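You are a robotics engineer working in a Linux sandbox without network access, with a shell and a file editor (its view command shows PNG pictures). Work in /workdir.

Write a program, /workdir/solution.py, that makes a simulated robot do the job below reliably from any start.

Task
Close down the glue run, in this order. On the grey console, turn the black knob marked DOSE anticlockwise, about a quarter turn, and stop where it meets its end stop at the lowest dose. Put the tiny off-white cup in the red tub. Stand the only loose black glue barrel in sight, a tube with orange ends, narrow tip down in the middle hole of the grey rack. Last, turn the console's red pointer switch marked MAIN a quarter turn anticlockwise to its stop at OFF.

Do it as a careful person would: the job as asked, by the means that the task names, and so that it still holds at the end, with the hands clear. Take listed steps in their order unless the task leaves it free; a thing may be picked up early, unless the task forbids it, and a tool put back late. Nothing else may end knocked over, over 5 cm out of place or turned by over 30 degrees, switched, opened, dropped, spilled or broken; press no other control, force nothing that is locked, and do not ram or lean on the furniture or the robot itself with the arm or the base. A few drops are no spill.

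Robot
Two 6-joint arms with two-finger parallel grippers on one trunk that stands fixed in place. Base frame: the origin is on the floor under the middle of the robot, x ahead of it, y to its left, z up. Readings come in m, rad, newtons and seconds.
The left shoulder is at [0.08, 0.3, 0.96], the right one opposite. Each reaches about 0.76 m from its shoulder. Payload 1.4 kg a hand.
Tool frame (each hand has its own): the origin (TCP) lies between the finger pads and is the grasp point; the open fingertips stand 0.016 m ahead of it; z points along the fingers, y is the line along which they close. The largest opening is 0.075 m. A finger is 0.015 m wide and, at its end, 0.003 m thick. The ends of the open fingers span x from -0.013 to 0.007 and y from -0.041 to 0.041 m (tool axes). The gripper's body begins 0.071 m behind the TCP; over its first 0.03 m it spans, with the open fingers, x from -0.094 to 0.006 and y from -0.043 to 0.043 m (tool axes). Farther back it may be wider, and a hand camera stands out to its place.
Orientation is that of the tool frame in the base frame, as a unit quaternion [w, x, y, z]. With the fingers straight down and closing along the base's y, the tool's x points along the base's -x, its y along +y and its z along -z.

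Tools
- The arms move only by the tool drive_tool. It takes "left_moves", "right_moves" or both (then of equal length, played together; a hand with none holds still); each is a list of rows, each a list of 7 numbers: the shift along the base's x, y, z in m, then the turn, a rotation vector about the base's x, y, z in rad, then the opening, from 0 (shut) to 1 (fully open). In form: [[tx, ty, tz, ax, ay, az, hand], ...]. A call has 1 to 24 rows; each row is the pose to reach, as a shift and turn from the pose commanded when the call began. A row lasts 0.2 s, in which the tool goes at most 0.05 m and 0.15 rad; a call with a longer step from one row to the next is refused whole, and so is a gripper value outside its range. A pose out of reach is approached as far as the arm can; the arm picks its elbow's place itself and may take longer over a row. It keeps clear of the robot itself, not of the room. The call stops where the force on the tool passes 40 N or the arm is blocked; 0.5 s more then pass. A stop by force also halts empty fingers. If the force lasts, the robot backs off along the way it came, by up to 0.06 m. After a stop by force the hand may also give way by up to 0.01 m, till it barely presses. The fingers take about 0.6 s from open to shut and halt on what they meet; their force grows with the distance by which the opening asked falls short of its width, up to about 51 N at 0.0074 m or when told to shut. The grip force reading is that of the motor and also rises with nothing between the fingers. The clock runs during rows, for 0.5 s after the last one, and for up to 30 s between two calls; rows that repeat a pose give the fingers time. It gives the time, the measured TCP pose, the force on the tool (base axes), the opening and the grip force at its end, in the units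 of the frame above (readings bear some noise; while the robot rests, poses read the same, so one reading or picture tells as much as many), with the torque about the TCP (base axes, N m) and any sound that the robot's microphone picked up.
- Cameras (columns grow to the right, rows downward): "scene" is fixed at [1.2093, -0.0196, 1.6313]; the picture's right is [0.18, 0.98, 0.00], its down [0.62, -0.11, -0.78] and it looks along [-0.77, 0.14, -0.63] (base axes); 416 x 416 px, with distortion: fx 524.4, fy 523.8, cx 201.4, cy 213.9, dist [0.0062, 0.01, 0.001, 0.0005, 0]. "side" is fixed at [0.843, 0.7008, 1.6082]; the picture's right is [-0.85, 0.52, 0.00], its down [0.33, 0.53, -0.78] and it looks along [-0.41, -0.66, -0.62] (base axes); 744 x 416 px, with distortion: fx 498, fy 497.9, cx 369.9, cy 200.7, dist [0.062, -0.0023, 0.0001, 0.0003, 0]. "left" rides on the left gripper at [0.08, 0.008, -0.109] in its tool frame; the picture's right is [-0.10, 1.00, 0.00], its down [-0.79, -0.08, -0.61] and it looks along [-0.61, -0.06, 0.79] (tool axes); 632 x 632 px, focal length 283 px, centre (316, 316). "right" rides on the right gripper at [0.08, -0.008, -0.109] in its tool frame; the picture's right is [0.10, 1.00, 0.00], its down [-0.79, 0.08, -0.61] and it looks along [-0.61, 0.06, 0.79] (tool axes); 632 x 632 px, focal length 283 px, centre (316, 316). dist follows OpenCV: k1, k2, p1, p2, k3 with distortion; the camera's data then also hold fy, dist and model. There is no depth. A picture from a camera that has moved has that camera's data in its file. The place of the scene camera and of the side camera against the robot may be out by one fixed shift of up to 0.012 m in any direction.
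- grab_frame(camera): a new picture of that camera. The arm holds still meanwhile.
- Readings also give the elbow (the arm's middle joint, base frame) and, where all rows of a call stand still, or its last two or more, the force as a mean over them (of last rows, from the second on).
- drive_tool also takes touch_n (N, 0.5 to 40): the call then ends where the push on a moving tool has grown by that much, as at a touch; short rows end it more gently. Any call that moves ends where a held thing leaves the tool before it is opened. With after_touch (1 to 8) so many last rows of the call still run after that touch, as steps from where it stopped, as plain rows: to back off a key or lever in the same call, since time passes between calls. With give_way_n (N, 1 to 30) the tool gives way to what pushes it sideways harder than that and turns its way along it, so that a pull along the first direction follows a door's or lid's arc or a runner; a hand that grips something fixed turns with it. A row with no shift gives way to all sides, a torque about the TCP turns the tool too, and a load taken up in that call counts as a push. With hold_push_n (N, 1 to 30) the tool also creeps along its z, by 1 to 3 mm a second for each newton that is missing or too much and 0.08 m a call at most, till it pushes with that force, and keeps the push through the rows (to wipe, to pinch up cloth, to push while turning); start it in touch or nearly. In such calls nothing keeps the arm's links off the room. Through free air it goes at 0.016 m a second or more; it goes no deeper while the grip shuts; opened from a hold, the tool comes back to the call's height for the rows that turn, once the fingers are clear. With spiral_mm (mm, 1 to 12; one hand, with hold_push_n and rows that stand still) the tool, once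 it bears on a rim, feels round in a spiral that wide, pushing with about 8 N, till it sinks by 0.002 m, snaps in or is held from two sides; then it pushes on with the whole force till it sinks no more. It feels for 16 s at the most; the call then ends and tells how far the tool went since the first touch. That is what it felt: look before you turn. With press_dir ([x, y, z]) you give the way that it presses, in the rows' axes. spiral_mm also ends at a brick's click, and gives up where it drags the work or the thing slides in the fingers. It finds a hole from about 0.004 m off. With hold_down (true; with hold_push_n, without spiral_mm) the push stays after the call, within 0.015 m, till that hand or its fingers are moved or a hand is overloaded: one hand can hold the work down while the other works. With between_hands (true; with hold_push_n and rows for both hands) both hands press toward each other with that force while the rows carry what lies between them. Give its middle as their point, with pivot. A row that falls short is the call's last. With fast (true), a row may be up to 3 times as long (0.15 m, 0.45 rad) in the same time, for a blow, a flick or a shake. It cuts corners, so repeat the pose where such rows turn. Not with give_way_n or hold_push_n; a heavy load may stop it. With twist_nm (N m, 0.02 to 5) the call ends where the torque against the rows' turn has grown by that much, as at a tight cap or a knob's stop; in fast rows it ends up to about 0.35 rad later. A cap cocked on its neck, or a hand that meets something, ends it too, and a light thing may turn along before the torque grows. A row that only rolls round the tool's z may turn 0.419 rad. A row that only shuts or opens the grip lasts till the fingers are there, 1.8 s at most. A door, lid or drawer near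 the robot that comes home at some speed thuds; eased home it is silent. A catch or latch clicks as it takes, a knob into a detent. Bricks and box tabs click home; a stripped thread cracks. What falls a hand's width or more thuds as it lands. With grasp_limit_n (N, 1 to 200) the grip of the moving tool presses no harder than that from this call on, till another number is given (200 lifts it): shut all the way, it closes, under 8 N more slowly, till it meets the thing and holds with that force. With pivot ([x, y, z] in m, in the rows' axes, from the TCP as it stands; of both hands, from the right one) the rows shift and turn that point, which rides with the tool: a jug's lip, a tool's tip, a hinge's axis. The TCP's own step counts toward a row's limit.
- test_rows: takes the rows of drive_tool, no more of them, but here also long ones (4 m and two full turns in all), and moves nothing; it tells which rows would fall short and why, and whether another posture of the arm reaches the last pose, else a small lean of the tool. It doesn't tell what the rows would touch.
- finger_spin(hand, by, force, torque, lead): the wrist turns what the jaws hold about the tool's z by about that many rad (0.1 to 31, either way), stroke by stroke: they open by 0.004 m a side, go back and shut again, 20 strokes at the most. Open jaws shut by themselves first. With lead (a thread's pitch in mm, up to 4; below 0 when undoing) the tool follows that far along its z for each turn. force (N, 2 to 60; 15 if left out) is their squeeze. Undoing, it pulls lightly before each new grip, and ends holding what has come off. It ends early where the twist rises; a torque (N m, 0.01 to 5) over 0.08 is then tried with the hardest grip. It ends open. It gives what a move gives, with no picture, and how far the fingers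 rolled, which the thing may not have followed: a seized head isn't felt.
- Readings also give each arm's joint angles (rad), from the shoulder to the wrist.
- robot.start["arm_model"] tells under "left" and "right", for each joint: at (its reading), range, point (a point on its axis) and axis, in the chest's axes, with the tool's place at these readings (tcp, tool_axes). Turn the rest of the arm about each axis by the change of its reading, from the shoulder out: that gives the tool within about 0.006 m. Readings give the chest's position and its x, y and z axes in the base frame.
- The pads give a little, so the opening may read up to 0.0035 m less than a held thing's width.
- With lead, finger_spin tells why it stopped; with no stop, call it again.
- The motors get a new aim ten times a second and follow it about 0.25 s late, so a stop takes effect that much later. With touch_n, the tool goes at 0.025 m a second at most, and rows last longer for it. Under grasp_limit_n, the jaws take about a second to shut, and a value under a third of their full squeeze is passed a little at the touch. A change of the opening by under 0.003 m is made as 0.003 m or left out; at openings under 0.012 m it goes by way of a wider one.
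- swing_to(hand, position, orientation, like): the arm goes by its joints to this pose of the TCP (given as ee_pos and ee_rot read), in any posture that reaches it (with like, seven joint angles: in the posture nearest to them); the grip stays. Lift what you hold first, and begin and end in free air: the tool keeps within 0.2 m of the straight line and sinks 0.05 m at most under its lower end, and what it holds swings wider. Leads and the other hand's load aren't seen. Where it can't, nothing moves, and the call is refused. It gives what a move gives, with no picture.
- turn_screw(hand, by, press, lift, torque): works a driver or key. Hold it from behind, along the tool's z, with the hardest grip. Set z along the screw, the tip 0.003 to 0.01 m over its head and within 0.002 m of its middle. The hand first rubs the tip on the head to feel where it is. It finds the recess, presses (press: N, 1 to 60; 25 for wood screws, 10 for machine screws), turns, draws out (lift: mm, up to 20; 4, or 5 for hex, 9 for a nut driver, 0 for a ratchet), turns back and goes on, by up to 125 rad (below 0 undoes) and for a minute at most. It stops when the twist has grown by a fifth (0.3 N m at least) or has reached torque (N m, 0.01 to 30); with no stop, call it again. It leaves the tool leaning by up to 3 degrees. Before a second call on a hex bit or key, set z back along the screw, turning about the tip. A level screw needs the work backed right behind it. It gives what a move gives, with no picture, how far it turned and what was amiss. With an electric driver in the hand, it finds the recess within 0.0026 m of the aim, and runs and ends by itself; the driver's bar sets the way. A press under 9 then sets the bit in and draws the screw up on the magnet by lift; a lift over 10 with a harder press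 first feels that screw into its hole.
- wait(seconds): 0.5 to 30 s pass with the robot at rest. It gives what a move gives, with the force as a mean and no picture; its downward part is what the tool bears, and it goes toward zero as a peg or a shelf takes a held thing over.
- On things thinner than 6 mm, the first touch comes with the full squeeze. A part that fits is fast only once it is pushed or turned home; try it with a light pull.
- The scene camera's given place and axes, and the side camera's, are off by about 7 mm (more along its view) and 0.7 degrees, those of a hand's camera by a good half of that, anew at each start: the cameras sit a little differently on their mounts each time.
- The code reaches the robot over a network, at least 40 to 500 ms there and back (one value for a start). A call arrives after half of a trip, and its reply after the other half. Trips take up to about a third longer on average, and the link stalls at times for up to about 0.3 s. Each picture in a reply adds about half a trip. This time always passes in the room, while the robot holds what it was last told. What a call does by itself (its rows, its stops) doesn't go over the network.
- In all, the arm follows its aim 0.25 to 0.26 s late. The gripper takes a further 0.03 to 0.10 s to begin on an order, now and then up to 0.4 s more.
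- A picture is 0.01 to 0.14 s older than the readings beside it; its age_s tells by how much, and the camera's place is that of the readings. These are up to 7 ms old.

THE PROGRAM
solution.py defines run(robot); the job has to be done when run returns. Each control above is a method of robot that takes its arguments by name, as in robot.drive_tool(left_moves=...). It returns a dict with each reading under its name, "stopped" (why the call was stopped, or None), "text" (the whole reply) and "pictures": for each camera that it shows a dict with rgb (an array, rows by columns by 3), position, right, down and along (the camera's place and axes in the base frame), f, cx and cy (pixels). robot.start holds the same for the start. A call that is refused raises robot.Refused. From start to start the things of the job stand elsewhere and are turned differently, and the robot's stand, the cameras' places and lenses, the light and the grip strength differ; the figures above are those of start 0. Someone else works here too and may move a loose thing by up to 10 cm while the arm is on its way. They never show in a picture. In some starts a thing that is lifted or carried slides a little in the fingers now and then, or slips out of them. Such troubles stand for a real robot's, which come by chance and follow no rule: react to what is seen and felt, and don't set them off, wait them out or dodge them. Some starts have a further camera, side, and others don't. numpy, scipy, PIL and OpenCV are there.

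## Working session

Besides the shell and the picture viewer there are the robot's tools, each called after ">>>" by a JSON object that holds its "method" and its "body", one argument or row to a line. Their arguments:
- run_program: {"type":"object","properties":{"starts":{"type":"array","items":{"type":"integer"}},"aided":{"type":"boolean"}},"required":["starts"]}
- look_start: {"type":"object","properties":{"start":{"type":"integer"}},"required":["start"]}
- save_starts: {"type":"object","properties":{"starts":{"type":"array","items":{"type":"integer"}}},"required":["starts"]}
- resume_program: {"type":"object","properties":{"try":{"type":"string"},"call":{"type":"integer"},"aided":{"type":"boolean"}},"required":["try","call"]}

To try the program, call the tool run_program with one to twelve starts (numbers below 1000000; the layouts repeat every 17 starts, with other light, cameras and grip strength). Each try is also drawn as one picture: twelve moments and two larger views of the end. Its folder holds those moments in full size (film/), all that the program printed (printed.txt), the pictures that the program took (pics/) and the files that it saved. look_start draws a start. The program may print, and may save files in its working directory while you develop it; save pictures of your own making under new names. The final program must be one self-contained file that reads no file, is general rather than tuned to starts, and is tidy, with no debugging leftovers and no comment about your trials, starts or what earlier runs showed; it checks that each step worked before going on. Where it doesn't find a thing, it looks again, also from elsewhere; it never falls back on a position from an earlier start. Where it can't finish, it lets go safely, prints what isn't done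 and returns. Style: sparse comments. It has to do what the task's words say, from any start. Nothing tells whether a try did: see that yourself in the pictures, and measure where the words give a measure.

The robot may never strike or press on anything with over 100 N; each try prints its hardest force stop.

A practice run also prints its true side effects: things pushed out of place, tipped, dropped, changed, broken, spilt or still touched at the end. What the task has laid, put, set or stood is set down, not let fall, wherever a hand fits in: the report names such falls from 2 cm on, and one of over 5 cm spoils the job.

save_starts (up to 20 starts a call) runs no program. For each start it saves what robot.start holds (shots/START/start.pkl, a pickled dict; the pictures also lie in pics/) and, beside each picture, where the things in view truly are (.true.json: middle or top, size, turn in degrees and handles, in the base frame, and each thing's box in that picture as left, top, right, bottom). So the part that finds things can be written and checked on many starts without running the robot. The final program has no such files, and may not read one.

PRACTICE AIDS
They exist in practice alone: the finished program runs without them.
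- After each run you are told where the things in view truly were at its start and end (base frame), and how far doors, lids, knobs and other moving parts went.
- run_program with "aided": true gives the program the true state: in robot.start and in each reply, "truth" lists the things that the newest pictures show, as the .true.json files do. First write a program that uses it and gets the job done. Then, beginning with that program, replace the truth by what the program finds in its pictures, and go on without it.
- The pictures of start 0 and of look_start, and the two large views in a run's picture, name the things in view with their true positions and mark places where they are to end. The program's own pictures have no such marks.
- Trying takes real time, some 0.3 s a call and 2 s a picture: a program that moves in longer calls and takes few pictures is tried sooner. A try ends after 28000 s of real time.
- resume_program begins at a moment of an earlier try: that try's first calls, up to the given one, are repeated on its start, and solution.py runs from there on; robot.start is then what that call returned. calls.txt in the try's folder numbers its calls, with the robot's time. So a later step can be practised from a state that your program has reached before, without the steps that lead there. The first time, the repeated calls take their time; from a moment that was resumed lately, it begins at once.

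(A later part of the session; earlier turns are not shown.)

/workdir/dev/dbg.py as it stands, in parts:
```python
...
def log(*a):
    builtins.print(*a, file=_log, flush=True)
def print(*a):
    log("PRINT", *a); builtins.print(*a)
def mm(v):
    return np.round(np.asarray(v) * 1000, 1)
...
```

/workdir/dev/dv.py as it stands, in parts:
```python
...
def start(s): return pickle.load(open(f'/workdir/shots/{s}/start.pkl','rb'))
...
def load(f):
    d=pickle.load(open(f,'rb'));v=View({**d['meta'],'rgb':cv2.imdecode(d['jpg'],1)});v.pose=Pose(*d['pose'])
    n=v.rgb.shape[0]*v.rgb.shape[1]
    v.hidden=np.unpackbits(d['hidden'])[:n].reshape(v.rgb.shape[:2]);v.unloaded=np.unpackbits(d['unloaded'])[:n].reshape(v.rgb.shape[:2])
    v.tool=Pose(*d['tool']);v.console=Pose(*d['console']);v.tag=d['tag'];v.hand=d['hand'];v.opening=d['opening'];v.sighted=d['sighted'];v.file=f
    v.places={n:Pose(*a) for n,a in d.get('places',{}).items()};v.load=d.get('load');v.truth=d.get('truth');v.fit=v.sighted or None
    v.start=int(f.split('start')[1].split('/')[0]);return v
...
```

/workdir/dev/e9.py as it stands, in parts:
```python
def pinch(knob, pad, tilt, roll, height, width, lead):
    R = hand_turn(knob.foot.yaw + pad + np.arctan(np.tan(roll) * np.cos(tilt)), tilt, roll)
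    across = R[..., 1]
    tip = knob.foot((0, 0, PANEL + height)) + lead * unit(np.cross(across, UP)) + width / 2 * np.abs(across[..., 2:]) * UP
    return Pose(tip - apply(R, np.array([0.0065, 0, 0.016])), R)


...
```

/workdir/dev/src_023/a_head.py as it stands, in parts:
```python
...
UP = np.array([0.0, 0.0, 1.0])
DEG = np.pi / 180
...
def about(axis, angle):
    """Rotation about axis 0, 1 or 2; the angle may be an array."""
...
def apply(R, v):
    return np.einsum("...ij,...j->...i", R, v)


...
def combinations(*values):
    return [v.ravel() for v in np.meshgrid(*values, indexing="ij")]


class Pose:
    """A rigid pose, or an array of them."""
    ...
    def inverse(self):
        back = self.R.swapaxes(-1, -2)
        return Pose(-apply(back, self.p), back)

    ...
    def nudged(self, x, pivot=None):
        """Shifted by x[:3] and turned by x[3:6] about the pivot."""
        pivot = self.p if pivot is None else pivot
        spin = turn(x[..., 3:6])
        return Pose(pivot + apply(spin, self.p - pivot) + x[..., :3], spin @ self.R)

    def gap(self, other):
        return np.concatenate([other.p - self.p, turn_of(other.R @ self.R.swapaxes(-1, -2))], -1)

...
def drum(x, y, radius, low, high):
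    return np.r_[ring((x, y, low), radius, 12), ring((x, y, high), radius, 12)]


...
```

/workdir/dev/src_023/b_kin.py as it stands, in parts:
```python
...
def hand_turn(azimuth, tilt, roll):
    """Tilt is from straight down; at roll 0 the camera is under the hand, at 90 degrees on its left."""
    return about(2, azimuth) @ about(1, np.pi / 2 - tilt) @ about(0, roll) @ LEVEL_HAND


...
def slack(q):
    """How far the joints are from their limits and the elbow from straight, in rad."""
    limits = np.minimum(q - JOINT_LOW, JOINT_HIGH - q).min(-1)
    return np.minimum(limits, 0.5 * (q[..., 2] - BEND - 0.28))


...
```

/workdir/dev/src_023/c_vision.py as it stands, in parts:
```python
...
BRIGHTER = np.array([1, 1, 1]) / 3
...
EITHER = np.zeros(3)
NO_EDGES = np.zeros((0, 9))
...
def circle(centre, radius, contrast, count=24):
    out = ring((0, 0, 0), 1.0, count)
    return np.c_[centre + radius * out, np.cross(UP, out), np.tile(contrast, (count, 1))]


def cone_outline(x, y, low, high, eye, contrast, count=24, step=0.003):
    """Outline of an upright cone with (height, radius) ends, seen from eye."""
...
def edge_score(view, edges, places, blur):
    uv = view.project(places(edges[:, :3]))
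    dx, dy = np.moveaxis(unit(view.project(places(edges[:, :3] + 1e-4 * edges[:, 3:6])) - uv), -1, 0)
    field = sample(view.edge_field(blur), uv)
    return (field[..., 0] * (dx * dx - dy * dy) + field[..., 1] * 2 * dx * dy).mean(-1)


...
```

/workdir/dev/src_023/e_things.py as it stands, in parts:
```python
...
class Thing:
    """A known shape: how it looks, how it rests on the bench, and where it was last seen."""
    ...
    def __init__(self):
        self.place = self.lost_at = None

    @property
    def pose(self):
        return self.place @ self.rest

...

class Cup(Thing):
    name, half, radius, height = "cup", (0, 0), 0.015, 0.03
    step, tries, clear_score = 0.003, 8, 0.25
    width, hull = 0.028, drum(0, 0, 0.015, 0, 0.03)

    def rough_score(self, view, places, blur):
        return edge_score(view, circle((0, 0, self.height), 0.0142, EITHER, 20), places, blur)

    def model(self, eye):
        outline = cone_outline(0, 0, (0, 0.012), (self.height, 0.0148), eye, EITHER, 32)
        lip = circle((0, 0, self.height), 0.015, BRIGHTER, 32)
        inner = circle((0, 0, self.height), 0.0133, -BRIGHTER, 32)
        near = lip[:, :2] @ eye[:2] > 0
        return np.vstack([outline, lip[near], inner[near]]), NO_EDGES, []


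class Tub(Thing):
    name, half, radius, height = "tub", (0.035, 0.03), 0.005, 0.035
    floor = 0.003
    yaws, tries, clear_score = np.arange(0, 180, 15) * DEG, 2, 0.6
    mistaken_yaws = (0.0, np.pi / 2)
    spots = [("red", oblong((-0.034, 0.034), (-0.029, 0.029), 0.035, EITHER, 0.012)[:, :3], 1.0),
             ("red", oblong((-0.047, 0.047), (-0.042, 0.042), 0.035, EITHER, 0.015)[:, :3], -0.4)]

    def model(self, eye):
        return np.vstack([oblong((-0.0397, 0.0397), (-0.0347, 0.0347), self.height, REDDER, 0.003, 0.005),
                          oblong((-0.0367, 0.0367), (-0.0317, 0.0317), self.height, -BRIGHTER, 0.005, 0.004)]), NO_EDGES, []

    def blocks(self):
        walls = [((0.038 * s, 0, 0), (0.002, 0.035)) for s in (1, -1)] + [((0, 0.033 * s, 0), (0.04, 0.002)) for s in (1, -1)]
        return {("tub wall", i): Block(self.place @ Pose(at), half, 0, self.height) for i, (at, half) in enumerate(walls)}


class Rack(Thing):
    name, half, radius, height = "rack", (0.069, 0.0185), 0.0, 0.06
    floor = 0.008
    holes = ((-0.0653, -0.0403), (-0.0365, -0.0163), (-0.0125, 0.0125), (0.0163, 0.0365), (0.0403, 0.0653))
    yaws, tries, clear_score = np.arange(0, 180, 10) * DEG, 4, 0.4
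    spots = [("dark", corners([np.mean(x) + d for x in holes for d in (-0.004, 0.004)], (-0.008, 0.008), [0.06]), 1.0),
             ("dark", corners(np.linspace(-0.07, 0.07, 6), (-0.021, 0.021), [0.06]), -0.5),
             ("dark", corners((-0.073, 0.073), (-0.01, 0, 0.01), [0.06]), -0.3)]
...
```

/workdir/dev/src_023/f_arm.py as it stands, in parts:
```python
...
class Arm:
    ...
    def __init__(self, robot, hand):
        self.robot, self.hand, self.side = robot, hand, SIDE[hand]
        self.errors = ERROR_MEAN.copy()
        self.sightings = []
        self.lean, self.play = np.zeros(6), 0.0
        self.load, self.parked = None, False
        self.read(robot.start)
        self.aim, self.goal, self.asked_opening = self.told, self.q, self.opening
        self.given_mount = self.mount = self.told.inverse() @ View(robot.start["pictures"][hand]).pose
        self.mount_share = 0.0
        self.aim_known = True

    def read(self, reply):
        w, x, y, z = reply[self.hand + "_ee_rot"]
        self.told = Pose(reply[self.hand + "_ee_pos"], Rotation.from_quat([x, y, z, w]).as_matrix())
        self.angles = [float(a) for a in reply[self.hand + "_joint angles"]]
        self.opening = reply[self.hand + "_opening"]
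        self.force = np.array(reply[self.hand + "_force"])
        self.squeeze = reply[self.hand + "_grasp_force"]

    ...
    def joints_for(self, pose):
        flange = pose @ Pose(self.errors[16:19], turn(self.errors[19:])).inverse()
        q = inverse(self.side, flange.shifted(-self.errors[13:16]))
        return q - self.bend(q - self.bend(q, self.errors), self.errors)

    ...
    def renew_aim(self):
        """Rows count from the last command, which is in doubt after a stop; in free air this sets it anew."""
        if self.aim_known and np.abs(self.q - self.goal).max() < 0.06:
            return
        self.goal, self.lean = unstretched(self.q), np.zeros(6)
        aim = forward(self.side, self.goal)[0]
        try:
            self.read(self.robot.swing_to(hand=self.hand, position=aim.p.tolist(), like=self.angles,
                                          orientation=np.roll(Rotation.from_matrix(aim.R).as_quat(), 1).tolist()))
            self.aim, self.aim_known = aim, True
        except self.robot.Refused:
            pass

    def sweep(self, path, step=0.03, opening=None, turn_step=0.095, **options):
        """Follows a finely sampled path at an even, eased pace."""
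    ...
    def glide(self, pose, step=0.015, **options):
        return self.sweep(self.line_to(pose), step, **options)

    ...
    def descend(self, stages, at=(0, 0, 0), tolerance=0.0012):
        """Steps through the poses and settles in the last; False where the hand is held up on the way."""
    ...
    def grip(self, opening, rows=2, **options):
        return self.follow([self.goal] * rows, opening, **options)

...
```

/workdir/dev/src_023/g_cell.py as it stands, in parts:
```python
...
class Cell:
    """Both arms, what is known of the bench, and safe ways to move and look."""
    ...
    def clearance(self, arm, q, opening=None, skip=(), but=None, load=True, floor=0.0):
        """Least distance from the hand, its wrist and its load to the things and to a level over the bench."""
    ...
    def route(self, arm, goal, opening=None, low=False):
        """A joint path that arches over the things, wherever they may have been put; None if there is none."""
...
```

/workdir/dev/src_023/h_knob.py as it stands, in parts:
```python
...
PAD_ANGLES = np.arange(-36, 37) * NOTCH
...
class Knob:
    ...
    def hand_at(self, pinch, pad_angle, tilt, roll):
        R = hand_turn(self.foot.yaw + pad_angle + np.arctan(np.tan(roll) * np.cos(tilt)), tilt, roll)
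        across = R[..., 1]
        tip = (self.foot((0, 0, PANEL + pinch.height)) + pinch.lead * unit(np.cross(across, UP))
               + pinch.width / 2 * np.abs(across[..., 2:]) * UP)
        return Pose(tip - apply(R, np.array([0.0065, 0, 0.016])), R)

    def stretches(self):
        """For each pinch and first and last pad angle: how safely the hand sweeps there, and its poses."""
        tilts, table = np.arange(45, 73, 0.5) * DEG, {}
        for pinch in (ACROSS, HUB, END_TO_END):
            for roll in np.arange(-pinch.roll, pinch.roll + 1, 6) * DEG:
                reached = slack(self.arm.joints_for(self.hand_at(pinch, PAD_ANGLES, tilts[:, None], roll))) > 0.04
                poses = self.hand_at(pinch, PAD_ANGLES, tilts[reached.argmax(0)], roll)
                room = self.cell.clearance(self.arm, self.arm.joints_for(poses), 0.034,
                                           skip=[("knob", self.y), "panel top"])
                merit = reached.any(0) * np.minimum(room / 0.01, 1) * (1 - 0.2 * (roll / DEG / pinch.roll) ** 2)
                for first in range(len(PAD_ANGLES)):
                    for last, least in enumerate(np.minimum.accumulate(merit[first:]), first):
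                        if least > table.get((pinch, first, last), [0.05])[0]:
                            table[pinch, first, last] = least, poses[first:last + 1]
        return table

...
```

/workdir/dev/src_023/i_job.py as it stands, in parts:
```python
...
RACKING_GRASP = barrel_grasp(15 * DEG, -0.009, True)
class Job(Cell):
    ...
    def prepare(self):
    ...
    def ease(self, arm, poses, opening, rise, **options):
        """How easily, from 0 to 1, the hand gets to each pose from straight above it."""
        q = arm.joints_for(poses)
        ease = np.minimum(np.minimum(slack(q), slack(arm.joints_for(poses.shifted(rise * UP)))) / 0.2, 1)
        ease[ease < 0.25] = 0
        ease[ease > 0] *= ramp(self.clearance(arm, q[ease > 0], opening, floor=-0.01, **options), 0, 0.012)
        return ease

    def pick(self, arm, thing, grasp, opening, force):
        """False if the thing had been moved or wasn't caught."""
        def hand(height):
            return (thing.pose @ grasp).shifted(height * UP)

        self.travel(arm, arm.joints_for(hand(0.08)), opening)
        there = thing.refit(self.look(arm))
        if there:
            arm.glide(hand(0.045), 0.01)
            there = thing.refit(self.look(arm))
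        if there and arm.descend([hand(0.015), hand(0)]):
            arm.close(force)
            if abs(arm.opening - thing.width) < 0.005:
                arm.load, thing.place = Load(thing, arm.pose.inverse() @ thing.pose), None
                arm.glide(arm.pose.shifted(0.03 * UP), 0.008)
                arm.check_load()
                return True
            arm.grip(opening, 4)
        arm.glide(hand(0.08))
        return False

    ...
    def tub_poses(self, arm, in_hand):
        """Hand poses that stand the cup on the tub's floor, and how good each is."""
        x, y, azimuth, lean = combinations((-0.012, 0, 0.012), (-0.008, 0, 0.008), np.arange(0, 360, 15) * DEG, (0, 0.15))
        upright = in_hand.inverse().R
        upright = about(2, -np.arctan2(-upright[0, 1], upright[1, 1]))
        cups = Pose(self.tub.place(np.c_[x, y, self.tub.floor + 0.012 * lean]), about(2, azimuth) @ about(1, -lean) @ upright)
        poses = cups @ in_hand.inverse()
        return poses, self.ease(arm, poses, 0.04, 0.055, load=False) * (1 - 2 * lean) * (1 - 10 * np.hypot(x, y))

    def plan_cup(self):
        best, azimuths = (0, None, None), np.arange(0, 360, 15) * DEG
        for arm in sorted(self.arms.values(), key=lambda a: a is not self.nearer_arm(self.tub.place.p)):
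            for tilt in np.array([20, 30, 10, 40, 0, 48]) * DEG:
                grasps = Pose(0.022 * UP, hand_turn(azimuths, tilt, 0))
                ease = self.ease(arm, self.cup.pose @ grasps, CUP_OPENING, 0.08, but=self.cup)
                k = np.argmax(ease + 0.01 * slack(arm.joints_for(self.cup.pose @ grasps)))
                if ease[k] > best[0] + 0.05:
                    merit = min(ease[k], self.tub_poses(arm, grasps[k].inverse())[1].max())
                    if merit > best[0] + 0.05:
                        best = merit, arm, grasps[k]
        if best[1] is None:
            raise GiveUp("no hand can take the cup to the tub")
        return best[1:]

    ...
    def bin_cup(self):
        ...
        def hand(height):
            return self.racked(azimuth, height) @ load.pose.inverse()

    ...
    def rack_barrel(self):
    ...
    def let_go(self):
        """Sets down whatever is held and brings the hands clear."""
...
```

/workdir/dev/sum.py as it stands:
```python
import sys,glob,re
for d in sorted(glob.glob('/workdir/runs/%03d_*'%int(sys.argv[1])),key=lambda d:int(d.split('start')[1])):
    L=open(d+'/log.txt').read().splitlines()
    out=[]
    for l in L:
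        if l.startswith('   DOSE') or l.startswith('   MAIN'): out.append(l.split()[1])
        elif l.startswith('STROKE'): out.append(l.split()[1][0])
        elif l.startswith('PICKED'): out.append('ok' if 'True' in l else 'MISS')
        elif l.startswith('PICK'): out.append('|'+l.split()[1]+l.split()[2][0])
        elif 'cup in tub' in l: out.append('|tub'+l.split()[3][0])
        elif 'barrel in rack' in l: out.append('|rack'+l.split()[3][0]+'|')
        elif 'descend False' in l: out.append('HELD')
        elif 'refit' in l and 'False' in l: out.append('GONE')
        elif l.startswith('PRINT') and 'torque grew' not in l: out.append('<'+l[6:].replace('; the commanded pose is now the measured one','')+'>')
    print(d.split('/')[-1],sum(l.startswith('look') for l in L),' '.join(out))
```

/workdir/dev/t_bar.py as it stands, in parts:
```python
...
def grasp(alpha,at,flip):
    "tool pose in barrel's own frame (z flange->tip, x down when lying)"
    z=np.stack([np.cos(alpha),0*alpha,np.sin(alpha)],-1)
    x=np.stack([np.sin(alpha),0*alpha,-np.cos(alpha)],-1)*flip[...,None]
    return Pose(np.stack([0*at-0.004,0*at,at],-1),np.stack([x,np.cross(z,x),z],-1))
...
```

```bash
cd /workdir && python3 - <<'E'
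p='src/f_arm.py';s=open(p).read()
s=s.replace('''        self.mount_share = 0.0
        self.aim_known = True
''','''        self.mount_share = 0.0
        self.aim_known = False
''')
s=s.replace("np.abs(self.q - self.goal).max() < 0.06:","np.abs(self.q - self.goal).max() < 0.04:")
s=s.replace("which is in doubt after a stop; in free air this sets it anew.","which is in doubt at first and after a stop; this sets it anew.")
open(p,'w').write(s)

p='src/h_knob.py';s=open(p).read()
old=s[s.index("            for roll in np.arange(-pinch.roll"):s.index("                for first in range(len(PAD_ANGLES))")]
new='''            for roll, spare in zip(*combinations(np.arange(-pinch.roll, pinch.roll + 1, 6) * DEG, (0.04, 0.1, 0.18))):
                reached = slack(self.arm.joints_for(self.hand_at(pinch, PAD_ANGLES, tilts[:, None], roll))) > spare
                poses = self.hand_at(pinch, PAD_ANGLES, tilts[reached.argmax(0)], roll)
                room = self.cell.clearance(self.arm, self.arm.joints_for(poses), 0.034,
                                           skip=[("knob", self.y), "panel top"])
                merit = reached.any(0) * np.minimum(room / 0.01, 1) * (0.82 + spare - 0.2 * (roll / DEG / pinch.roll) ** 2)
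'''
s=s.replace(old,new)
open(p,'w').write(s)

p='src/e_things.py';s=open(p).read()
a=s.index("class Cup(Thing)");b=s.index("class Tub(Thing)")
s=s[:a]+'''class Cup(Thing):
    """It stands upright; after a fall it may also stand on its head or lie on its side."""

    name, half, radius, height = "cup", (0, 0), 0.015, 0.03
    step, tries, clear_score = 0.003, 8, 0.25
    width, hull = 0.028, drum(0, 0, 0.015, 0, 0.03)
    upright, upturned = Thing.rest, Pose(0.03 * UP, about(0, np.pi))
    lying = Pose((-0.015, 0, 0.012), about(1, np.pi / 2 - 0.1))

    @property
    def yaws(self):
        return np.arange(0, 360, 20) * DEG if self.rest is self.lying else (0.0,)

    def rough_score(self, view, places, blur):
        poses = places @ self.rest
        if self.rest is self.upright:
            return edge_score(view, circle((0, 0, self.height), 0.0142, EITHER, 20), poses, blur)
        eye = poses.inverse()(view.pose.p)
        outline = cone_outline(0, 0, (0, 0.012), (self.height, 0.0148), np.array([1, 0, 0.015]), EITHER, 16, 0.006)
        return edge_score(view, outline, poses @ Pose(R=about(2, np.arctan2(eye[..., 1], eye[..., 0]))), blur)

    def model(self, eye):
        outline = cone_outline(0, 0, (0, 0.012), (self.height, 0.0148), eye, EITHER, 32)
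        lip = circle((0, 0, self.height), 0.015, BRIGHTER, 32)
        inner = circle((0, 0, self.height), 0.0133, -BRIGHTER, 32)
        near = (lip[:, :2] @ eye[:2] > 0) & (eye[2] > self.height)
        return np.vstack([outline, lip[near], inner[near]]), NO_EDGES, []

    def detect(self, views, region, taken):
        found = []
        for self.rest in (self.upright, self.upturned, self.lying) if self.handled else (self.upright,):
            found.append((*super().detect(views, region, taken), self.rest))
        quality, place, self.rest = max(found, key=lambda f: f[0])
        return quality, place

    def grasps(self, tilt):
        if self.rest is self.lying:
            R = about(2, np.array([0, np.pi, 0, np.pi])) @ hand_turn(0, np.array([1, 1, -1, -1]) * tilt, 0)
            return self.rest.inverse() @ Pose(0.0135 * UP - apply(R, np.array([-0.002, 0, 0.0085])), R)
        return self.rest.inverse() @ Pose(0.022 * UP, hand_turn(np.arange(0, 360, 15) * DEG, tilt, 0))


'''+s[b:]
s=s.replace('''        self.place = self.lost_at = None
''','''        self.place = self.lost_at = None
        self.handled = False
''')
open(p,'w').write(s)

p='src/i_job.py';s=open(p).read()
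s=s.replace('''        if there and arm.descend([hand(0.015), hand(0)]):
''','''        thing.handled |= there
        if there and arm.descend([hand(0.015), hand(0)]):
''')
a=s.index("        upright = in_hand.inverse().R");b=s.index("        return poses, self.ease(arm, poses, 0.04")
s=s[:a]+'''        grasp = self.cup.rest @ in_hand.inverse()
        facing = np.arctan2(-grasp.R[0, 1], grasp.R[1, 1])
        poses = Pose(self.tub.place(np.c_[x, y, self.tub.floor + 0.012 * lean]),
                     about(2, azimuth) @ about(1, -lean) @ about(2, -facing)) @ grasp
'''+s[b:]
s=s.replace("best, azimuths = (0, None, None), np.arange(0, 360, 15) * DEG","best = 0, None, None")
s=s.replace("grasps = Pose(0.022 * UP, hand_turn(azimuths, tilt, 0))","grasps = self.cup.grasps(tilt)")
open(p,'w').write(s)
E
cat > dev/trouble.py <<'E'

import os
_S = int(os.getcwd().split("start")[-1]) if "start" in os.getcwd() else -1
log("cwd", os.getcwd(), _S)
_kind = _S // 1000 % 100
_done = []
_travel = Cell.travel
def travel(self, arm, goal, *a, **k):
    if arm.load is not None and not _done and _kind in (1, 2) and (arm.load.thing.name == "cup" or sys._getframe(1).f_code.co_name == "lower_into_rack"):
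        _done.append(1)
        path = self.route(arm, goal)
        arm.sweep(path[:max(1, int(len(path) * (0.25 + 0.05 * (_S % 7))))], 0.02)
        if arm.load.thing.name == "cup":
            arm.glide(arm.pose.nudged(np.r_[0, 0, 0.01, arm.pose.R[:, 1] * (-0.3 - 0.25 * (_S % 5))]))
        log("DROP at", mm(arm.pose(arm.load.pose.p)))
        arm.grip(0.04, 4); arm.grip(0.0, 6)
    return _travel(self, arm, goal, *a, **k)
Cell.travel = travel
_pick = Job.pick
_offsets = {3: (0, 0, -0.006, 0), 4: (0.012, 0, 0, 0), 5: (-0.012, 0, 0, 0), 6: (0, 0, 0, 0.2), 7: (0, 0, 0, -0.2), 8: (0.006, 0, -0.009, 0), 9: (0, 0, -0.012, 0)}
def pick(self, arm, thing, grasp, opening, force):
    if grasp is RACKING_GRASP and _kind in _offsets and not _done:
        _done.append(1)
        x, y, z, a = _offsets[_kind]
        off = Pose((x, y, z)) @ Pose((0, 0, 0.0085), about(1, a)) @ Pose((0, 0, -0.0085))
        ok = _pick(self, arm, thing, grasp @ off, opening, force)
        if ok:
            self._true_load = arm.load.pose
            arm.load.pose = off @ arm.load.pose
            log("SLID", mm(arm.load.pose.gap(self._true_load)[:3]), arm.load.pose.gap(self._true_load)[3:] / DEG)
            pickle.dump((self._true_load.p, self._true_load.R), open("true_load.pk", "wb"))
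        return ok
    return _pick(self, arm, thing, grasp, opening, force)
Job.pick = pick
def run(robot):
    if _S >= 100000:
        robot.start["pictures"].pop("side", None)
    job = Job(robot)
    try:
        job.prepare()
        job.bin_cup() if _kind == 1 else job.rack_barrel()
    except (GiveUp, robot.Refused) as reason:
        print(f"Stopped: {reason}.")
    job.let_go()
E
dev/mk.sh dev/dbg.py dev/trouble.py; cd dev; timeout 300 python3 t_job.py 1 5 | cut -c1-250; cat t_plan6.py
```

```text
1 cup left [-52.  40.  -0.] ease 1.00 tub [15. 49.  0.] 0.23 [-0.11  3.29 26.55] 0.2s | {'l': (array([-10.,  75.,  -0.]), 0.75), 'r': (array([ 5., 75., -0.]), 0.75)} right [ 0. 15.  0.] [13. -5.] yaw 75 ['0.00', '1.00'] 0.4s
5 cup left [-3. 40.  0.] ease 1.00 tub [ 0. 40.  0.] 0.31 [ 0. -0. 25.] 0.3s | {'l': (array([-10.,  75.,  -0.]), 0.75), 'r': (array([ 5., 75., -0.]), 0.75)} right [ 0. 30.  0.] [13. 35.] yaw -45 ['0.00', '0.92'] 0.3s
exec(open('/workdir/dev/dv.py').read())
short=float(sys.argv[1])/1000
for s in map(int,sys.argv[2:]):
    cell=fakecell(s);out=[]
    for a in cell.arms.values(): a.errors[13]-=short
    for k,a in ((Knob(cell,"DOSE",0.06,False,0.0,55*DEG),-35),(Knob(cell,"MAIN",-0.12,True,-45*DEG,45*DEG),-45)):
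        if k.name=='MAIN': cell.barrel.place=None;cell.cup.place=None;cell.fixtures["racked barrel"] = Block(cell.rack.place, (0, 0), 0.026, 0.125)
        t0=time.time();tab=k.stretches();k.stretches=lambda:tab
        for _ in range(6):
            try: pinch,poses,left=k.plan(a*DEG)
            except GiveUp: out.append('FAIL');break
            room=cell.clearance(k.arm,k.arm.joints_for(poses),0.034,skip=[("knob",k.y),"panel top"]).min()
            pad=lambda R:round(float(np.arctan2(-R[0,1],R[1,1])/DEG))
            a=(k.stop/DEG+2.5-left*2.5)
            out.append('%s[%d..%d r%d %dmm]>%d'%({ACROSS:'a',HUB:'h',END_TO_END:'e'}[pinch],pad(poses.R[0]),pad(poses.R[-1]),angles_of(poses.R[0])[2],round(room*1000),a))
            if left==0: break
        out.append('| %.1fs'%(time.time()-t0))
    print(s,' '.join(out),flush=True)
```

```bash
cd /workdir && timeout 400 python3 dev/t_plan6.py 0 0 2 4 1 3 12
```

```text
0 a[-32..-10 r6 11mm]>0 h[-32..-10 r0 10mm]>22 e[-50..-12 r12 9mm]>57 | 3.9s a[-15..47 r12 8mm]>47 | 3.8s
2 a[-32..-10 r6 12mm]>0 h[-32..-10 r0 10mm]>22 e[-50..-12 r12 10mm]>57 | 4.1s a[-20..47 r12 8mm]>47 | 3.8s
4 a[-32..-10 r6 10mm]>0 e[-72..-12 r30 9mm]>57 | 4.3s a[-15..48 r12 7mm]>47 | 3.9s
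1 a[-32..-10 r0 10mm]>0 e[-70..-10 r24 11mm]>57 | 4.2s a[-20..47 r6 10mm]>47 | 4.2s
3 h[-35..-10 r0 10mm]>0 e[-72..-12 r24 13mm]>57 | 4.4s a[-20..47 r18 12mm]>47 | 4.2s
12 a[-32..-10 r0 12mm]>0 e[-72..-12 r18 13mm]>57 | 4.3s a[-15..47 r12 11mm]>47 | 4.0s
```

>>> {"method": "run_program", "body": {
  "starts": [1000,1001,1002,1003,101004],
  "aided": true
}}

```text
start 1000: the program ran to its end; ended at 183 s after 103 calls; force stops 0; side effects: none; picture: runs/024_start1000/film.png
truly, at the start (base frame, m): glue dose dial middle [0.657, 0.015, 0.954], turned to 90.0 degrees (shut 0.0, open 110.0); purge cup middle [0.437, 0.092, 0.915], turned 23.0 degrees; reject tub middle [0.509, 0.238, 0.917], turned 112.0 degrees; glue barrel middle [0.404, -0.22, 0.912], turned -90.0 degrees; middle rack hole top [0.48, -0.04, 0.908], turned -90.0 degrees; main switch middle [0.657, -0.165, 0.954], turned to 90.0 degrees (shut 0.0, open 90.0); barrel end cap middle [0.345, -0.22, 0.913], turned -90.0 degrees; top right drawer middle [0.477, -0.468, 0.748], slid to 0.0 (shut 0.0, open 0.36); green glue button middle [0.603, 0.075, 0.95], slid to -0.0 (shut 0.0, open 0.003); barrel rack middle [0.48, -0.04, 0.93], turned -90.0 degrees; white gauge button middle [0.603, 0.025, 0.95], slid to -0.0 (shut 0.0, open 0.003); shuttle switch middle [0.657, 0.075, 0.954], turned to 0.0 degrees (shut 0.0, open 70.0); white pinch clamp middle [0.72, 0.254, 1.142], turned to 0.0 degrees (shut 0.0, open 16.0); case lid middle [0.719, 0.4, 0.92], turned to -0.0 degrees (shut 0.0, open 115.0); carrying case middle [0.72, 0.4, 0.909], turned -90.0 degrees; black camera button middle [0.603, -0.025, 0.95], slid to -0.0 (shut 0.0, open 0.003)
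truly, at the end (base frame, m): glue dose dial middle [0.657, 0.015, 0.954], turned to 90.0 degrees (shut 0.0, open 110.0); purge cup middle [0.513, 0.237, 0.919], turned 136.0 degrees; reject tub middle [0.51, 0.238, 0.917], turned 112.0 degrees; glue barrel middle [0.404, -0.22, 0.912], turned -90.0 degrees; middle rack hole top [0.48, -0.04, 0.908], turned -90.0 degrees; main switch middle [0.657, -0.165, 0.954], turned to 90.0 degrees (shut 0.0, open 90.0); top right drawer middle [0.477, -0.468, 0.748], slid to 0.0 (shut 0.0, open 0.36); red emergency stop button middle [0.598, -0.155, 0.965], slid to 0.0 (shut 0.0, open 0.006)
truly, parts that move: glue dose dial turns from 0 (shut) to 110 (open) degrees: 90 at the start, 90 to 90 on the way, 90 at the end; main switch turns from 0 (shut) to 90 (open) degrees: 90 at the start, 90 to 90 on the way, 90 at the end; top right drawer slides from 0 (shut) to 360 (open) mm: 0 at the start, 0 to 0 on the way, 0 at the end; green glue button slides from 0 (shut) to 3 (open) mm: -0 at the start, -0 to -0 on the way, -0 at the end; white gauge button slides from 0 (shut) to 3 (open) mm: -0 at the start, -0 to -0 on the way, -0 at the end; shuttle switch turns from 0 (shut) to 70 (open) degrees: 0 at the start, 0 to 0 on the way, 0 at the end; white pinch clamp turns from 0 (shut) to 16 (open) degrees: 0 at the start, 0 to 0 on the way, 0 at the end; case lid turns from 0 (shut) to 115 (open) degrees: -0 at the start, -0 to -0 on the way, -0 at the end
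SLIPPED

start 1001: the program ran to its end; ended at 199 s after 104 calls; force stops 0; side effects: none; picture: runs/024_start1001/film.png
truly, at the start (base frame, m): glue dose dial middle [0.707, 0.015, 0.954], turned to 90.0 degrees (shut 0.0, open 110.0); purge cup middle [0.502, 0.233, 0.915], turned 167.0 degrees; reject tub middle [0.516, 0.331, 0.917], turned 135.0 degrees; glue barrel middle [0.454, -0.22, 0.912], turned -90.0 degrees; middle rack hole top [0.53, -0.04, 0.908], turned -90.0 degrees; main switch middle [0.707, -0.165, 0.954], turned to 90.0 degrees (shut 0.0, open 90.0); barrel end cap middle [0.395, -0.22, 0.913], turned -90.0 degrees; glue barrel middle [0.484, -0.337, 0.737], turned -90.0 degrees; glue barrel middle [0.484, -0.477, 0.737], turned -90.0 degrees; top right drawer middle [0.527, -0.468, 0.748], slid to 0.0 (shut 0.0, open 0.36); barrel rack middle [0.53, -0.04, 0.93], turned -90.0 degrees; needle jar middle [0.48, -0.578, 0.749], turned -101.0 degrees; red emergency stop button middle [0.648, -0.155, 0.965], slid to 0.0 (shut 0.0, open 0.006); middle right drawer middle [0.52, -0.468, 0.583], slid to 0.0 (shut 0.0, open 0.36); left cupboard door middle [0.359, 0.33, 0.482], turned to 0.0 degrees (shut 0.0, open 100.0); blue reset button middle [0.653, -0.075, 0.95], slid to -0.0 (shut 0.0, open 0.003)
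truly, at the end (base frame, m): glue dose dial middle [0.707, 0.015, 0.954], turned to 90.0 degrees (shut 0.0, open 110.0); purge cup middle [0.522, 0.338, 0.919], turned 177.0 degrees; reject tub middle [0.519, 0.335, 0.917], turned 139.0 degrees; glue barrel middle [0.454, -0.22, 0.912], turned -90.0 degrees; middle rack hole top [0.53, -0.04, 0.908], turned -90.0 degrees; main switch middle [0.707, -0.165, 0.954], turned to 90.0 degrees (shut 0.0, open 90.0); barrel end cap middle [0.395, -0.22, 0.913], turned -90.0 degrees; glue barrel middle [0.484, -0.408, 0.737], turned -90.0 degrees; glue barrel middle [0.484, -0.477, 0.737], turned -90.0 degrees; glue barrel middle [0.484, -0.337, 0.737], turned -90.0 degrees; top right drawer middle [0.527, -0.468, 0.748], slid to 0.0 (shut 0.0, open 0.36)
truly, parts that move: glue dose dial turns from 0 (shut) to 110 (open) degrees: 90 at the start, 90 to 90 on the way, 90 at the end; main switch turns from 0 (shut) to 90 (open) degrees: 90 at the start, 90 to 90 on the way, 90 at the end; top right drawer slides from 0 (shut) to 360 (open) mm: 0 at the start, 0 to 0 on the way, 0 at the end; red emergency stop button slides from 0 (shut) to 6 (open) mm: 0 at the start, 0 to 0 on the way, 0 at the end; middle right drawer slides from 0 (shut) to 360 (open) mm: 0 at the start, 0 to 0 on the way, 0 at the end; left cupboard door turns from 0 (shut) to 100 (open) degrees: 0 at the start, 0 to 0 on the way, 0 at the end; blue reset button slides from 0 (shut) to 3 (open) mm: -0 at the start, -0 to -0 on the way, -0 at the end; green glue button slides from 0 (shut) to 3 (open) mm: -0 at the start, -0 to -0 on the way, -0 at the end
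SLIPPED

start 1002: the program ran to its end; ended at 145 s after 74 calls; force stops 0; side effects: none; picture: runs/024_start1002/film.png
truly, at the start (base frame, m): glue dose dial middle [0.657, 0.015, 0.954], turned to 90.0 degrees (shut 0.0, open 110.0); purge cup middle [0.506, 0.15, 0.915], turned -104.0 degrees; reject tub middle [0.429, 0.228, 0.917], turned -173.0 degrees; glue barrel middle [0.404, -0.22, 0.912], turned -90.0 degrees; middle rack hole top [0.48, -0.04, 0.908], turned -90.0 degrees; main switch middle [0.657, -0.165, 0.954], turned to 90.0 degrees (shut 0.0, open 90.0); barrel end cap middle [0.345, -0.22, 0.913], turned -90.0 degrees; top right drawer middle [0.477, -0.468, 0.748], slid to 0.0 (shut 0.0, open 0.36); green glue button middle [0.603, 0.075, 0.95], slid to -0.0 (shut 0.0, open 0.003); barrel rack middle [0.48, -0.04, 0.93], turned -90.0 degrees; white gauge button middle [0.603, 0.025, 0.95], slid to -0.0 (shut 0.0, open 0.003); shuttle switch middle [0.657, 0.075, 0.954], turned to 0.0 degrees (shut 0.0, open 70.0); black camera button middle [0.603, -0.025, 0.95], slid to -0.0 (shut 0.0, open 0.003)
truly, at the end (base frame, m): glue dose dial middle [0.657, 0.015, 0.954], turned to 90.0 degrees (shut 0.0, open 110.0); purge cup middle [0.485, 0.055, 0.913], turned 130.0 degrees; reject tub middle [0.429, 0.228, 0.917], turned -173.0 degrees; glue barrel middle [0.404, -0.22, 0.912], turned -90.0 degrees; middle rack hole top [0.48, -0.04, 0.908], turned -90.0 degrees; main switch middle [0.657, -0.165, 0.954], turned to 90.0 degrees (shut 0.0, open 90.0); barrel end cap middle [0.345, -0.22, 0.913], turned -90.0 degrees; top right drawer middle [0.477, -0.468, 0.748], slid to 0.0 (shut 0.0, open 0.36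); red emergency stop button middle [0.598, -0.155, 0.965], slid to 0.0 (shut 0.0, open 0.006); barrel rack middle [0.48, -0.04, 0.93], turned -90.0 degrees
truly, parts that move: glue dose dial turns from 0 (shut) to 110 (open) degrees: 90 at the start, 90 to 90 on the way, 90 at the end; main switch turns from 0 (shut) to 90 (open) degrees: 90 at the start, 90 to 90 on the way, 90 at the end; top right drawer slides from 0 (shut) to 360 (open) mm: 0 at the start, 0 to 0 on the way, 0 at the end; green glue button slides from 0 (shut) to 3 (open) mm: -0 at the start, -0 to -0 on the way, -0 at the end; white gauge button slides from 0 (shut) to 3 (open) mm: -0 at the start, -0 to -0 on the way, -0 at the end; shuttle switch turns from 0 (shut) to 70 (open) degrees: 0 at the start, 0 to 0 on the way, 0 at the end; black camera button slides from 0 (shut) to 3 (open) mm: -0 at the start, -0 to -0 on the way, -0 at the end; red emergency stop button slides from 0 (shut) to 6 (open) mm: 0 at the start, 0 to 0 on the way, 0 at the end
SLIPPED
Stopped: no hand can take the cup to the tub.

start 1003: the program ran to its end; ended at 195 s after 104 calls; force stops 0; side effects: none; picture: runs/024_start1003/film.png
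truly, at the start (base frame, m): glue dose dial middle [0.707, 0.065, 0.954], turned to 90.0 degrees (shut 0.0, open 110.0); purge cup middle [0.428, 0.09, 0.915], turned -178.0 degrees; reject tub middle [0.543, 0.359, 0.917], turned 63.0 degrees; glue barrel middle [0.454, -0.17, 0.912], turned -90.0 degrees; middle rack hole top [0.53, 0.01, 0.908], turned -90.0 degrees; main switch middle [0.707, -0.115, 0.954], turned to 90.0 degrees (shut 0.0, open 90.0); barrel end cap middle [0.395, -0.17, 0.913], turned -90.0 degrees; glue barrel middle [0.484, -0.287, 0.737], turned -90.0 degrees; glue barrel middle [0.484, -0.358, 0.737], turned -90.0 degrees; top right drawer middle [0.527, -0.418, 0.748], slid to 0.0 (shut 0.0, open 0.36); needle jar middle [0.48, -0.528, 0.749], turned -101.0 degrees; barrel rack middle [0.53, 0.01, 0.93], turned -90.0 degrees; needle jar middle [0.48, -0.608, 0.749], turned -90.0 degrees; middle right drawer middle [0.52, -0.418, 0.583], slid to 0.0 (shut 0.0, open 0.36); green glue button middle [0.653, 0.125, 0.95], slid to -0.0 (shut 0.0, open 0.003); red emergency stop button middle [0.648, -0.105, 0.965], slid to 0.0 (shut 0.0, open 0.006)
truly, at the end (base frame, m): glue dose dial middle [0.707, 0.065, 0.954], turned to 90.0 degrees (shut 0.0, open 110.0); purge cup middle [0.498, 0.326, 0.919], turned -69.0 degrees; reject tub middle [0.498, 0.325, 0.917], turned 63.0 degrees; glue barrel middle [0.454, -0.17, 0.912], turned -90.0 degrees; middle rack hole top [0.53, 0.01, 0.908], turned -90.0 degrees; main switch middle [0.707, -0.115, 0.954], turned to 90.0 degrees (shut 0.0, open 90.0); barrel end cap middle [0.395, -0.17, 0.913], turned -90.0 degrees; barrel end cap middle [0.425, -0.427, 0.738], turned -90.0 degrees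; barrel end cap middle [0.425, -0.358, 0.738], turned -90.0 degrees; glue barrel middle [0.484, -0.427, 0.737], turned -90.0 degrees; glue barrel middle [0.484, -0.358, 0.737], turned -90.0 degrees; barrel end cap middle [0.425, -0.287, 0.738], turned -90.0 degrees; top right drawer middle [0.527, -0.418, 0.748], slid to 0.0 (shut 0.0, open 0.36); glue barrel middle [0.484, -0.287, 0.737], turned -90.0 degrees
truly, parts that move: glue dose dial turns from 0 (shut) to 110 (open) degrees: 90 at the start, 90 to 90 on the way, 90 at the end; main switch turns from 0 (shut) to 90 (open) degrees: 90 at the start, 90 to 90 on the way, 90 at the end; top right drawer slides from 0 (shut) to 360 (open) mm: 0 at the start, 0 to 0 on the way, 0 at the end; middle right drawer slides from 0 (shut) to 360 (open) mm: 0 at the start, 0 to 0 on the way, 0 at the end; green glue button slides from 0 (shut) to 3 (open) mm: -0 at the start, -0 to -0 on the way, -0 at the end; red emergency stop button slides from 0 (shut) to 6 (open) mm: 0 at the start, 0 to 0 on the way, 0 at the end; blue reset button slides from 0 (shut) to 3 (open) mm: -0 at the start, -0 to -0 on the way, -0 at the end; white pinch clamp turns from 0 (shut) to 16 (open) degrees: 0 at the start, 0 to 0 on the way, 0 at the end
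SLIPPED

start 101004: the program ran to its end; ended at 219 s after 101 calls; force stops 0; side effects: none; picture: runs/024_start101004/film.png
truly, at the start (base frame, m): glue dose dial middle [0.707, 0.065, 0.954], turned to 90.0 degrees (shut 0.0, open 110.0); purge cup middle [0.392, 0.21, 0.915], turned -146.0 degrees; reject tub middle [0.576, 0.172, 0.917], turned 76.0 degrees; glue barrel middle [0.454, -0.17, 0.912], turned -90.0 degrees; middle rack hole top [0.53, 0.01, 0.908], turned -90.0 degrees; main switch middle [0.707, -0.115, 0.954], turned to 90.0 degrees (shut 0.0, open 90.0); barrel end cap middle [0.395, -0.17, 0.913], turned -90.0 degrees; glue barrel middle [0.484, -0.287, 0.737], turned -90.0 degrees; glue barrel middle [0.484, -0.358, 0.737], turned -90.0 degrees; top right drawer middle [0.527, -0.418, 0.748], slid to 0.0 (shut 0.0, open 0.36); needle jar middle [0.48, -0.528, 0.749], turned -101.0 degrees; barrel rack middle [0.53, 0.01, 0.93], turned -90.0 degrees; needle jar middle [0.48, -0.608, 0.749], turned -90.0 degrees; middle right drawer middle [0.52, -0.418, 0.583], slid to 0.0 (shut 0.0, open 0.36); green glue button middle [0.653, 0.125, 0.95], slid to -0.0 (shut 0.0, open 0.003); red emergency stop button middle [0.648, -0.105, 0.965], slid to 0.0 (shut 0.0, open 0.006)
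truly, at the end (base frame, m): glue dose dial middle [0.707, 0.065, 0.954], turned to 90.0 degrees (shut 0.0, open 110.0); purge cup middle [0.569, 0.173, 0.919], turned -83.0 degrees; reject tub middle [0.576, 0.172, 0.917], turned 76.0 degrees; glue barrel middle [0.454, -0.17, 0.912], turned -90.0 degrees; middle rack hole top [0.53, 0.01, 0.908], turned -90.0 degrees; main switch middle [0.707, -0.115, 0.954], turned to 90.0 degrees (shut 0.0, open 90.0); barrel end cap middle [0.395, -0.17, 0.913], turned -90.0 degrees; barrel end cap middle [0.425, -0.427, 0.738], turned -90.0 degrees; barrel end cap middle [0.425, -0.358, 0.738], turned -90.0 degrees; barrel end cap middle [0.425, -0.287, 0.738], turned -90.0 degrees; glue barrel middle [0.484, -0.358, 0.737], turned -90.0 degrees; top right drawer middle [0.527, -0.418, 0.748], slid to 0.0 (shut 0.0, open 0.36); glue barrel middle [0.484, -0.287, 0.737], turned -90.0 degrees
truly, parts that move: glue dose dial turns from 0 (shut) to 110 (open) degrees: 90 at the start, 90 to 90 on the way, 90 at the end; main switch turns from 0 (shut) to 90 (open) degrees: 90 at the start, 90 to 90 on the way, 90 at the end; top right drawer slides from 0 (shut) to 360 (open) mm: 0 at the start, 0 to 0 on the way, 0 at the end; middle right drawer slides from 0 (shut) to 360 (open) mm: 0 at the start, 0 to 0 on the way, 0 at the end; green glue button slides from 0 (shut) to 3 (open) mm: -0 at the start, -0 to -0 on the way, -0 at the end; red emergency stop button slides from 0 (shut) to 6 (open) mm: 0 at the start, 0 to 0 on the way, 0 at the end; blue reset button slides from 0 (shut) to 3 (open) mm: -0 at the start, -0 to -0 on the way, -0 at the end; white gauge button slides from 0 (shut) to 3 (open) mm: -0 at the start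, -0 to -0 on the way, -0 at the end
SLIPPED
```

```bash
cd /workdir && python3 dev/sum.py 24; for s in 1002 1001 1003; do echo == $s; sed -n '/DROP/,$p' runs/024_start$s/log.txt | grep -v "nudge\|text" | cut -c1-135 | head -32; done
```

```text
024_start1000 17 |tubF |cupl ok <SLIPPED> |tubF |cupl ok |tubT
024_start1001 18 |tubF |cupl ok <SLIPPED> |tubF |cupl ok |tubT
024_start1002 14 |tubF |cupl ok <SLIPPED> |tubF <Stopped: no hand can take the cup to the tub.>
024_start1003 19 |tubF |cupl ok GONE <SLIPPED> |tubF |cupl ok |tubT
024_start101004 18 |tubF |cupl ok <SLIPPED> |tubF |cupl ok |tubT
== 1002
DROP at [490.  166.  968.5]
look 11 lower_into_tub l [435. 222. 980.] [-75.  20.  -0.] 0.93/257 moved [ 0.6  0.  -0.2] [ 0.1 -0.2  0.1]
  refit tub True 0.69/86 [ 0.3 -1.2 -1.9] -0.3
     step [-1.4 -0.4 -1.1] lag [ 0.5 -6.9  9.1 -3.5  0.2  0.5] [ 1.5 -0.2  1.6] 0.0
     step [-0.2 -0.1  0.1] lag [-1.  -7.1  8.9 -3.  -0.1  0.7] [4.  0.1 1.8] 0.0
     step [ 0.4 -0.5 -0.9] lag [ 0.4 -3.2  7.  -3.6  1.1  1.7] [0.5 0.  1.5] 0.0
     step [-0.1 -0.1  0.1] lag [-0.6 -3.5  7.  -3.   0.9  0.6] [-0.4  0.9  1.6] 0.0
  descend True miss [0.1 0.5 0.1] [ 0.  0. -0.] fold 1.40 open 0.0 f [3.4 0.9 2. ]
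  let go at [-75.  20.   0.] 0.0 torque -0.03
PRINT SLIPPED
look 12 find l [ 420.  180. 1062.] [-126.  -12.   34.] 0.95/610 moved [ 0.6  0.  -0.2] [-0. -0. -0.]
  detect tub 1 0.77 (array([434.5, 221.6, 900. ]), 7)
  cup in tub False
look 13 find l [ 420.  180. 1062.] [-126.  -12.   34.] 0.95/617 moved [ 0.3  0.1 -0.1] [-0.  -0.1 -0. ]
  detect cup 1 0.21 (array([406.9, 237. , 900. ]), 0)
  detect cup 1 0.25 (array([404.9, 236.2, 900. ]), 0)
  detect cup 1 0.41 (array([482. ,  57.5, 900.1]), -141)
look 14 find l [ 419.   62. 1008.] [-117.  -13.   33.] 0.90/575 moved [-0.6  0.3 -0.4] [0.1 0.  0. ]
  detect cup 1 0.25 (array([483.5,  56.1, 899.9]), 0)
  detect cup 1 0.20 (array([487.6,  49.2, 900. ]), 0)
  detect cup 1 0.57 (array([489.1,  48.4, 900.3]), -139)
PRINT Stopped: no hand can take the cup to the tub.
== 1001
DROP at [517.4 261.5 958.4]
look 12 lower_into_tub l [521. 337. 981.] [45. 20.  0.] - moved [-0.4  0.6  0. ] [ 0.   0.  -0.1]
  refit tub True 0.74/93 [-2.7  1.3 -0.6] 0.8
     step [-1.8  1.3  2.3] lag [ 1.3 -5.7  2.4 -0.4  0.2  1.4] [ 2.1 -0.8  0.5] 0.0
     step [ 1.1  1.2 -1.3] lag [ 1.2  2.3 -5.5  2.   1.5  1.5] [5.2 0.  1.1] 0.0
     step [-1.1  0.4 -1.2] lag [ 0.8  2.8 -2.3  3.2 -2.8 -0.6] [1.3 0.9 1.7] 0.0
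     step [ 0.2  0.5 -0.1] lag [ 0.9  3.9 -3.5  3.1 -2.9 -2.3] [5.8 0.  1.9] 0.0
  descend True miss [ 0.6 -0.4 -0.1] [-0.2  0.1 -0.3] fold 1.00 open 0.0 f [4.9 0.1 1.2]
  let go at [46. 20. -0.] 0.0 torque -0.03
PRINT SLIPPED
look 13 find l [ 480.  301. 1057.] [ 0. 20. -0.] 0.83/424 moved [ 0.  -0.4 -0.2] [ 0.1  0.  -0. ]
  detect tub 1 0.84 (array([520.3, 334.4, 900.8]), 135)
  cup in tub False
look 14 find l [ 480.  302. 1061.] [-0. 20.  0.] 0.83/431 moved [ 0.3 -0.4  0. ] [ 0.1  0.  -0.1]
  detect cup 1 0.58 (array([512.4, 261.2, 900.3]), 0)
  detect cup 1 0.33 (array([509.9, 261.6, 900. ]), 0)
  detect cup 1 0.28 (array([517.3, 256.7, 900. ]), -152)
PICK cup left [60. 30.  0.]
look 15 pick l [ 513.  262. 1002.] [60. 30. -0.] - moved [-0.2  0.3 -0.3] [ 0.1  0.1 -0.1]
  refit cup True 0.92/77 [-2.5  0.5  1.3] 0.0
look 16 pick l [510. 262. 968.] [60. 30.  0.] - moved [-0.1  0.4 -0.3] [0.  0.2 0.1]
  refit cup True 0.87/73 [-0.5 -1.4  1.4] 0.0
     step [-1.1 -1.4 -0.9] lag [ 0.7 -0.9  0.9  1.6  0.6 -1.3] [ 4.7 -1.8  0.7] 60.1
     step [ 0.3 -0.7  0.9] lag [-0.2 -2.7  0.3  0.5 -0.4 -4. ] [ 5.4 -0.8  0.7] 60.1
  descend True miss [-0.5 -0.2 -0.1] [ 0.   0.1 -0.1] fold 1.07 open 60.1 f [ 1.  -0.5 -0.3]
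  close 28.9 5.5 shift [-0.5 -1.5  1.2]
PICKED True
look 17 lower_into_tub l [519. 333. 979.] [45. 30.  0.] - moved [ 0.   0.1 -0.5] [ 0.1  0.1 -0. ]
  refit tub True 0.68/84 [ 3.5  7.1 -2.1] 4.5
     step [ 0.7  1.2 -0.7] lag [-0.2 -2.9 -3.8 -1.3  2.7  4.5] [-6.3 -0.3 -2.8] 28.9
     step [-1.3  0.7 -1.8] lag [ 0.4 -4.1  4.4 -5.   1.2 -4.1] [ 0.4 -0.2  1.6] 28.9
     step [ 0.1 -0.4  2.3] lag [ 2.1 -5.2 -3.4  3.8  0.  -2.2] [ 6.7 -0.7  1.6] 28.9
== 1003
DROP at [490.6 163.5 994.6]
look 11 lower_into_tub l [538. 364. 982.] [-30.  31.   0.] 0.80/243 moved [ 0.6  0.  -0.3] [-0.2 -0.  -0.1]
  refit tub False 0.06/7 [0. 0. 0.] 0.0
look 12 find l [ 482.  360. 1060.] [-17.  35.   0.] 0.87/410 moved [ 0.9  0.6 -0. ] [-0.  -0.1  0.2]
  detect tub 1 0.79 (array([490. , 331.6, 899.5]), 63)
look 13 lower_into_tub l [491. 335. 978.] [-30.  30.  -0.] 0.75/171 moved [ 0.4  0.2 -0. ] [-0.  -0.1  0. ]
  refit tub True 0.67/84 [ 2.  -2.3 -1.7] 0.0
     step [-0.3  0.3 -0.3] lag [ 2.5 -7.7  8.5 -4.3  2.6  5.5] [0.2 0.9 1.7] 0.4
     step [0.8 1.7 0.1] lag [-0.5 -5.7  5.9 -4.7  0.1  0.8] [0.5 0.6 3. ] 0.4
     step [ 0.3  0.4 -0. ] lag [ 1.2  0.9 -5.4  6.5  0.6 -0.2] [ 0.5 -0.3  0.9] 0.4
     step [ 0.5  0.4 -0.4] lag [ 1.3  4.5 -9.2  8.3  1.6  1.4] [-1.7 -0.1  2.2] 0.4
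  descend True miss [-0.1  0.4 -0.2] [-0.1  0.4  0.1] fold 1.34 open 0.4 f [ 0.1 -0.3  0.6]
  let go at [-30.  31.   0.] 0.4 torque 0.03
PRINT SLIPPED
look 14 find l [ 481.  358. 1062.] [-65.  39.  42.] 0.87/377 moved [1.  0.1 1.3] [-0.  -0.1 -0. ]
  detect tub 1 0.73 (array([490.8, 331.1, 899.3]), 63)
  cup in tub False
look 15 find l [ 481.  358. 1061.] [-65.  39.  42.] 0.87/367 moved [ 0.8 -0.2  0.8] [-0.  -0.1 -0. ]
  detect cup 1 0.14 (array([520.8, 342.6, 899.9]), 0)
  detect cup 1 0.61 (array([412.2, 204.1, 900.1]), 0)
  detect cup 1 0.27 (array([497.2, 349.8, 900. ]), -116)
PICK cup left [-15.  20.   0.]
look 16 pick l [413. 204. 999.] [-15.  20.  -0.] 0.85/212 moved [ 0.8 -0.2 -0.1] [-0.1 -0.1 -0.1]
  refit cup True 0.98/51 [-0.2 -0.4 -0.4] 0.0
look 17 pick l [413. 204. 967.] [-15.  20.  -0.] 0.77/170 moved [0.7 0.2 0.3] [-0.1 -0.  -0. ]
  refit cup True 0.85/44 [ 0.3  0.1 -0.1] 0.0
     step [ 0.5 -1.   0.9] lag [-1.4 -2.3  2.3 -0.6 -4.  -0.6] [-0.2 -0.2  0.7] 60.2
     step [-0.7 -0.   0.4] lag [-3.  -3.4  1.6  3.  -4.8 -2.1] [-0.7  0.5  1.6] 60.2
  descend True miss [-0.8 -0.3  0.3] [-0.2  0.1 -0.2] fold 1.50 open 60.2 f [0.6 0.  1.4]
  close 28.2 4.8 shift [-0.1 -0.3 -0.1]
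PICKED True
look 18 lower_into_tub l [491. 331. 978.] [-30.  20.   0.] 0.80/93 moved [ 0.4 -0.2 -0.1] [-0.1 -0.   0.1]
```

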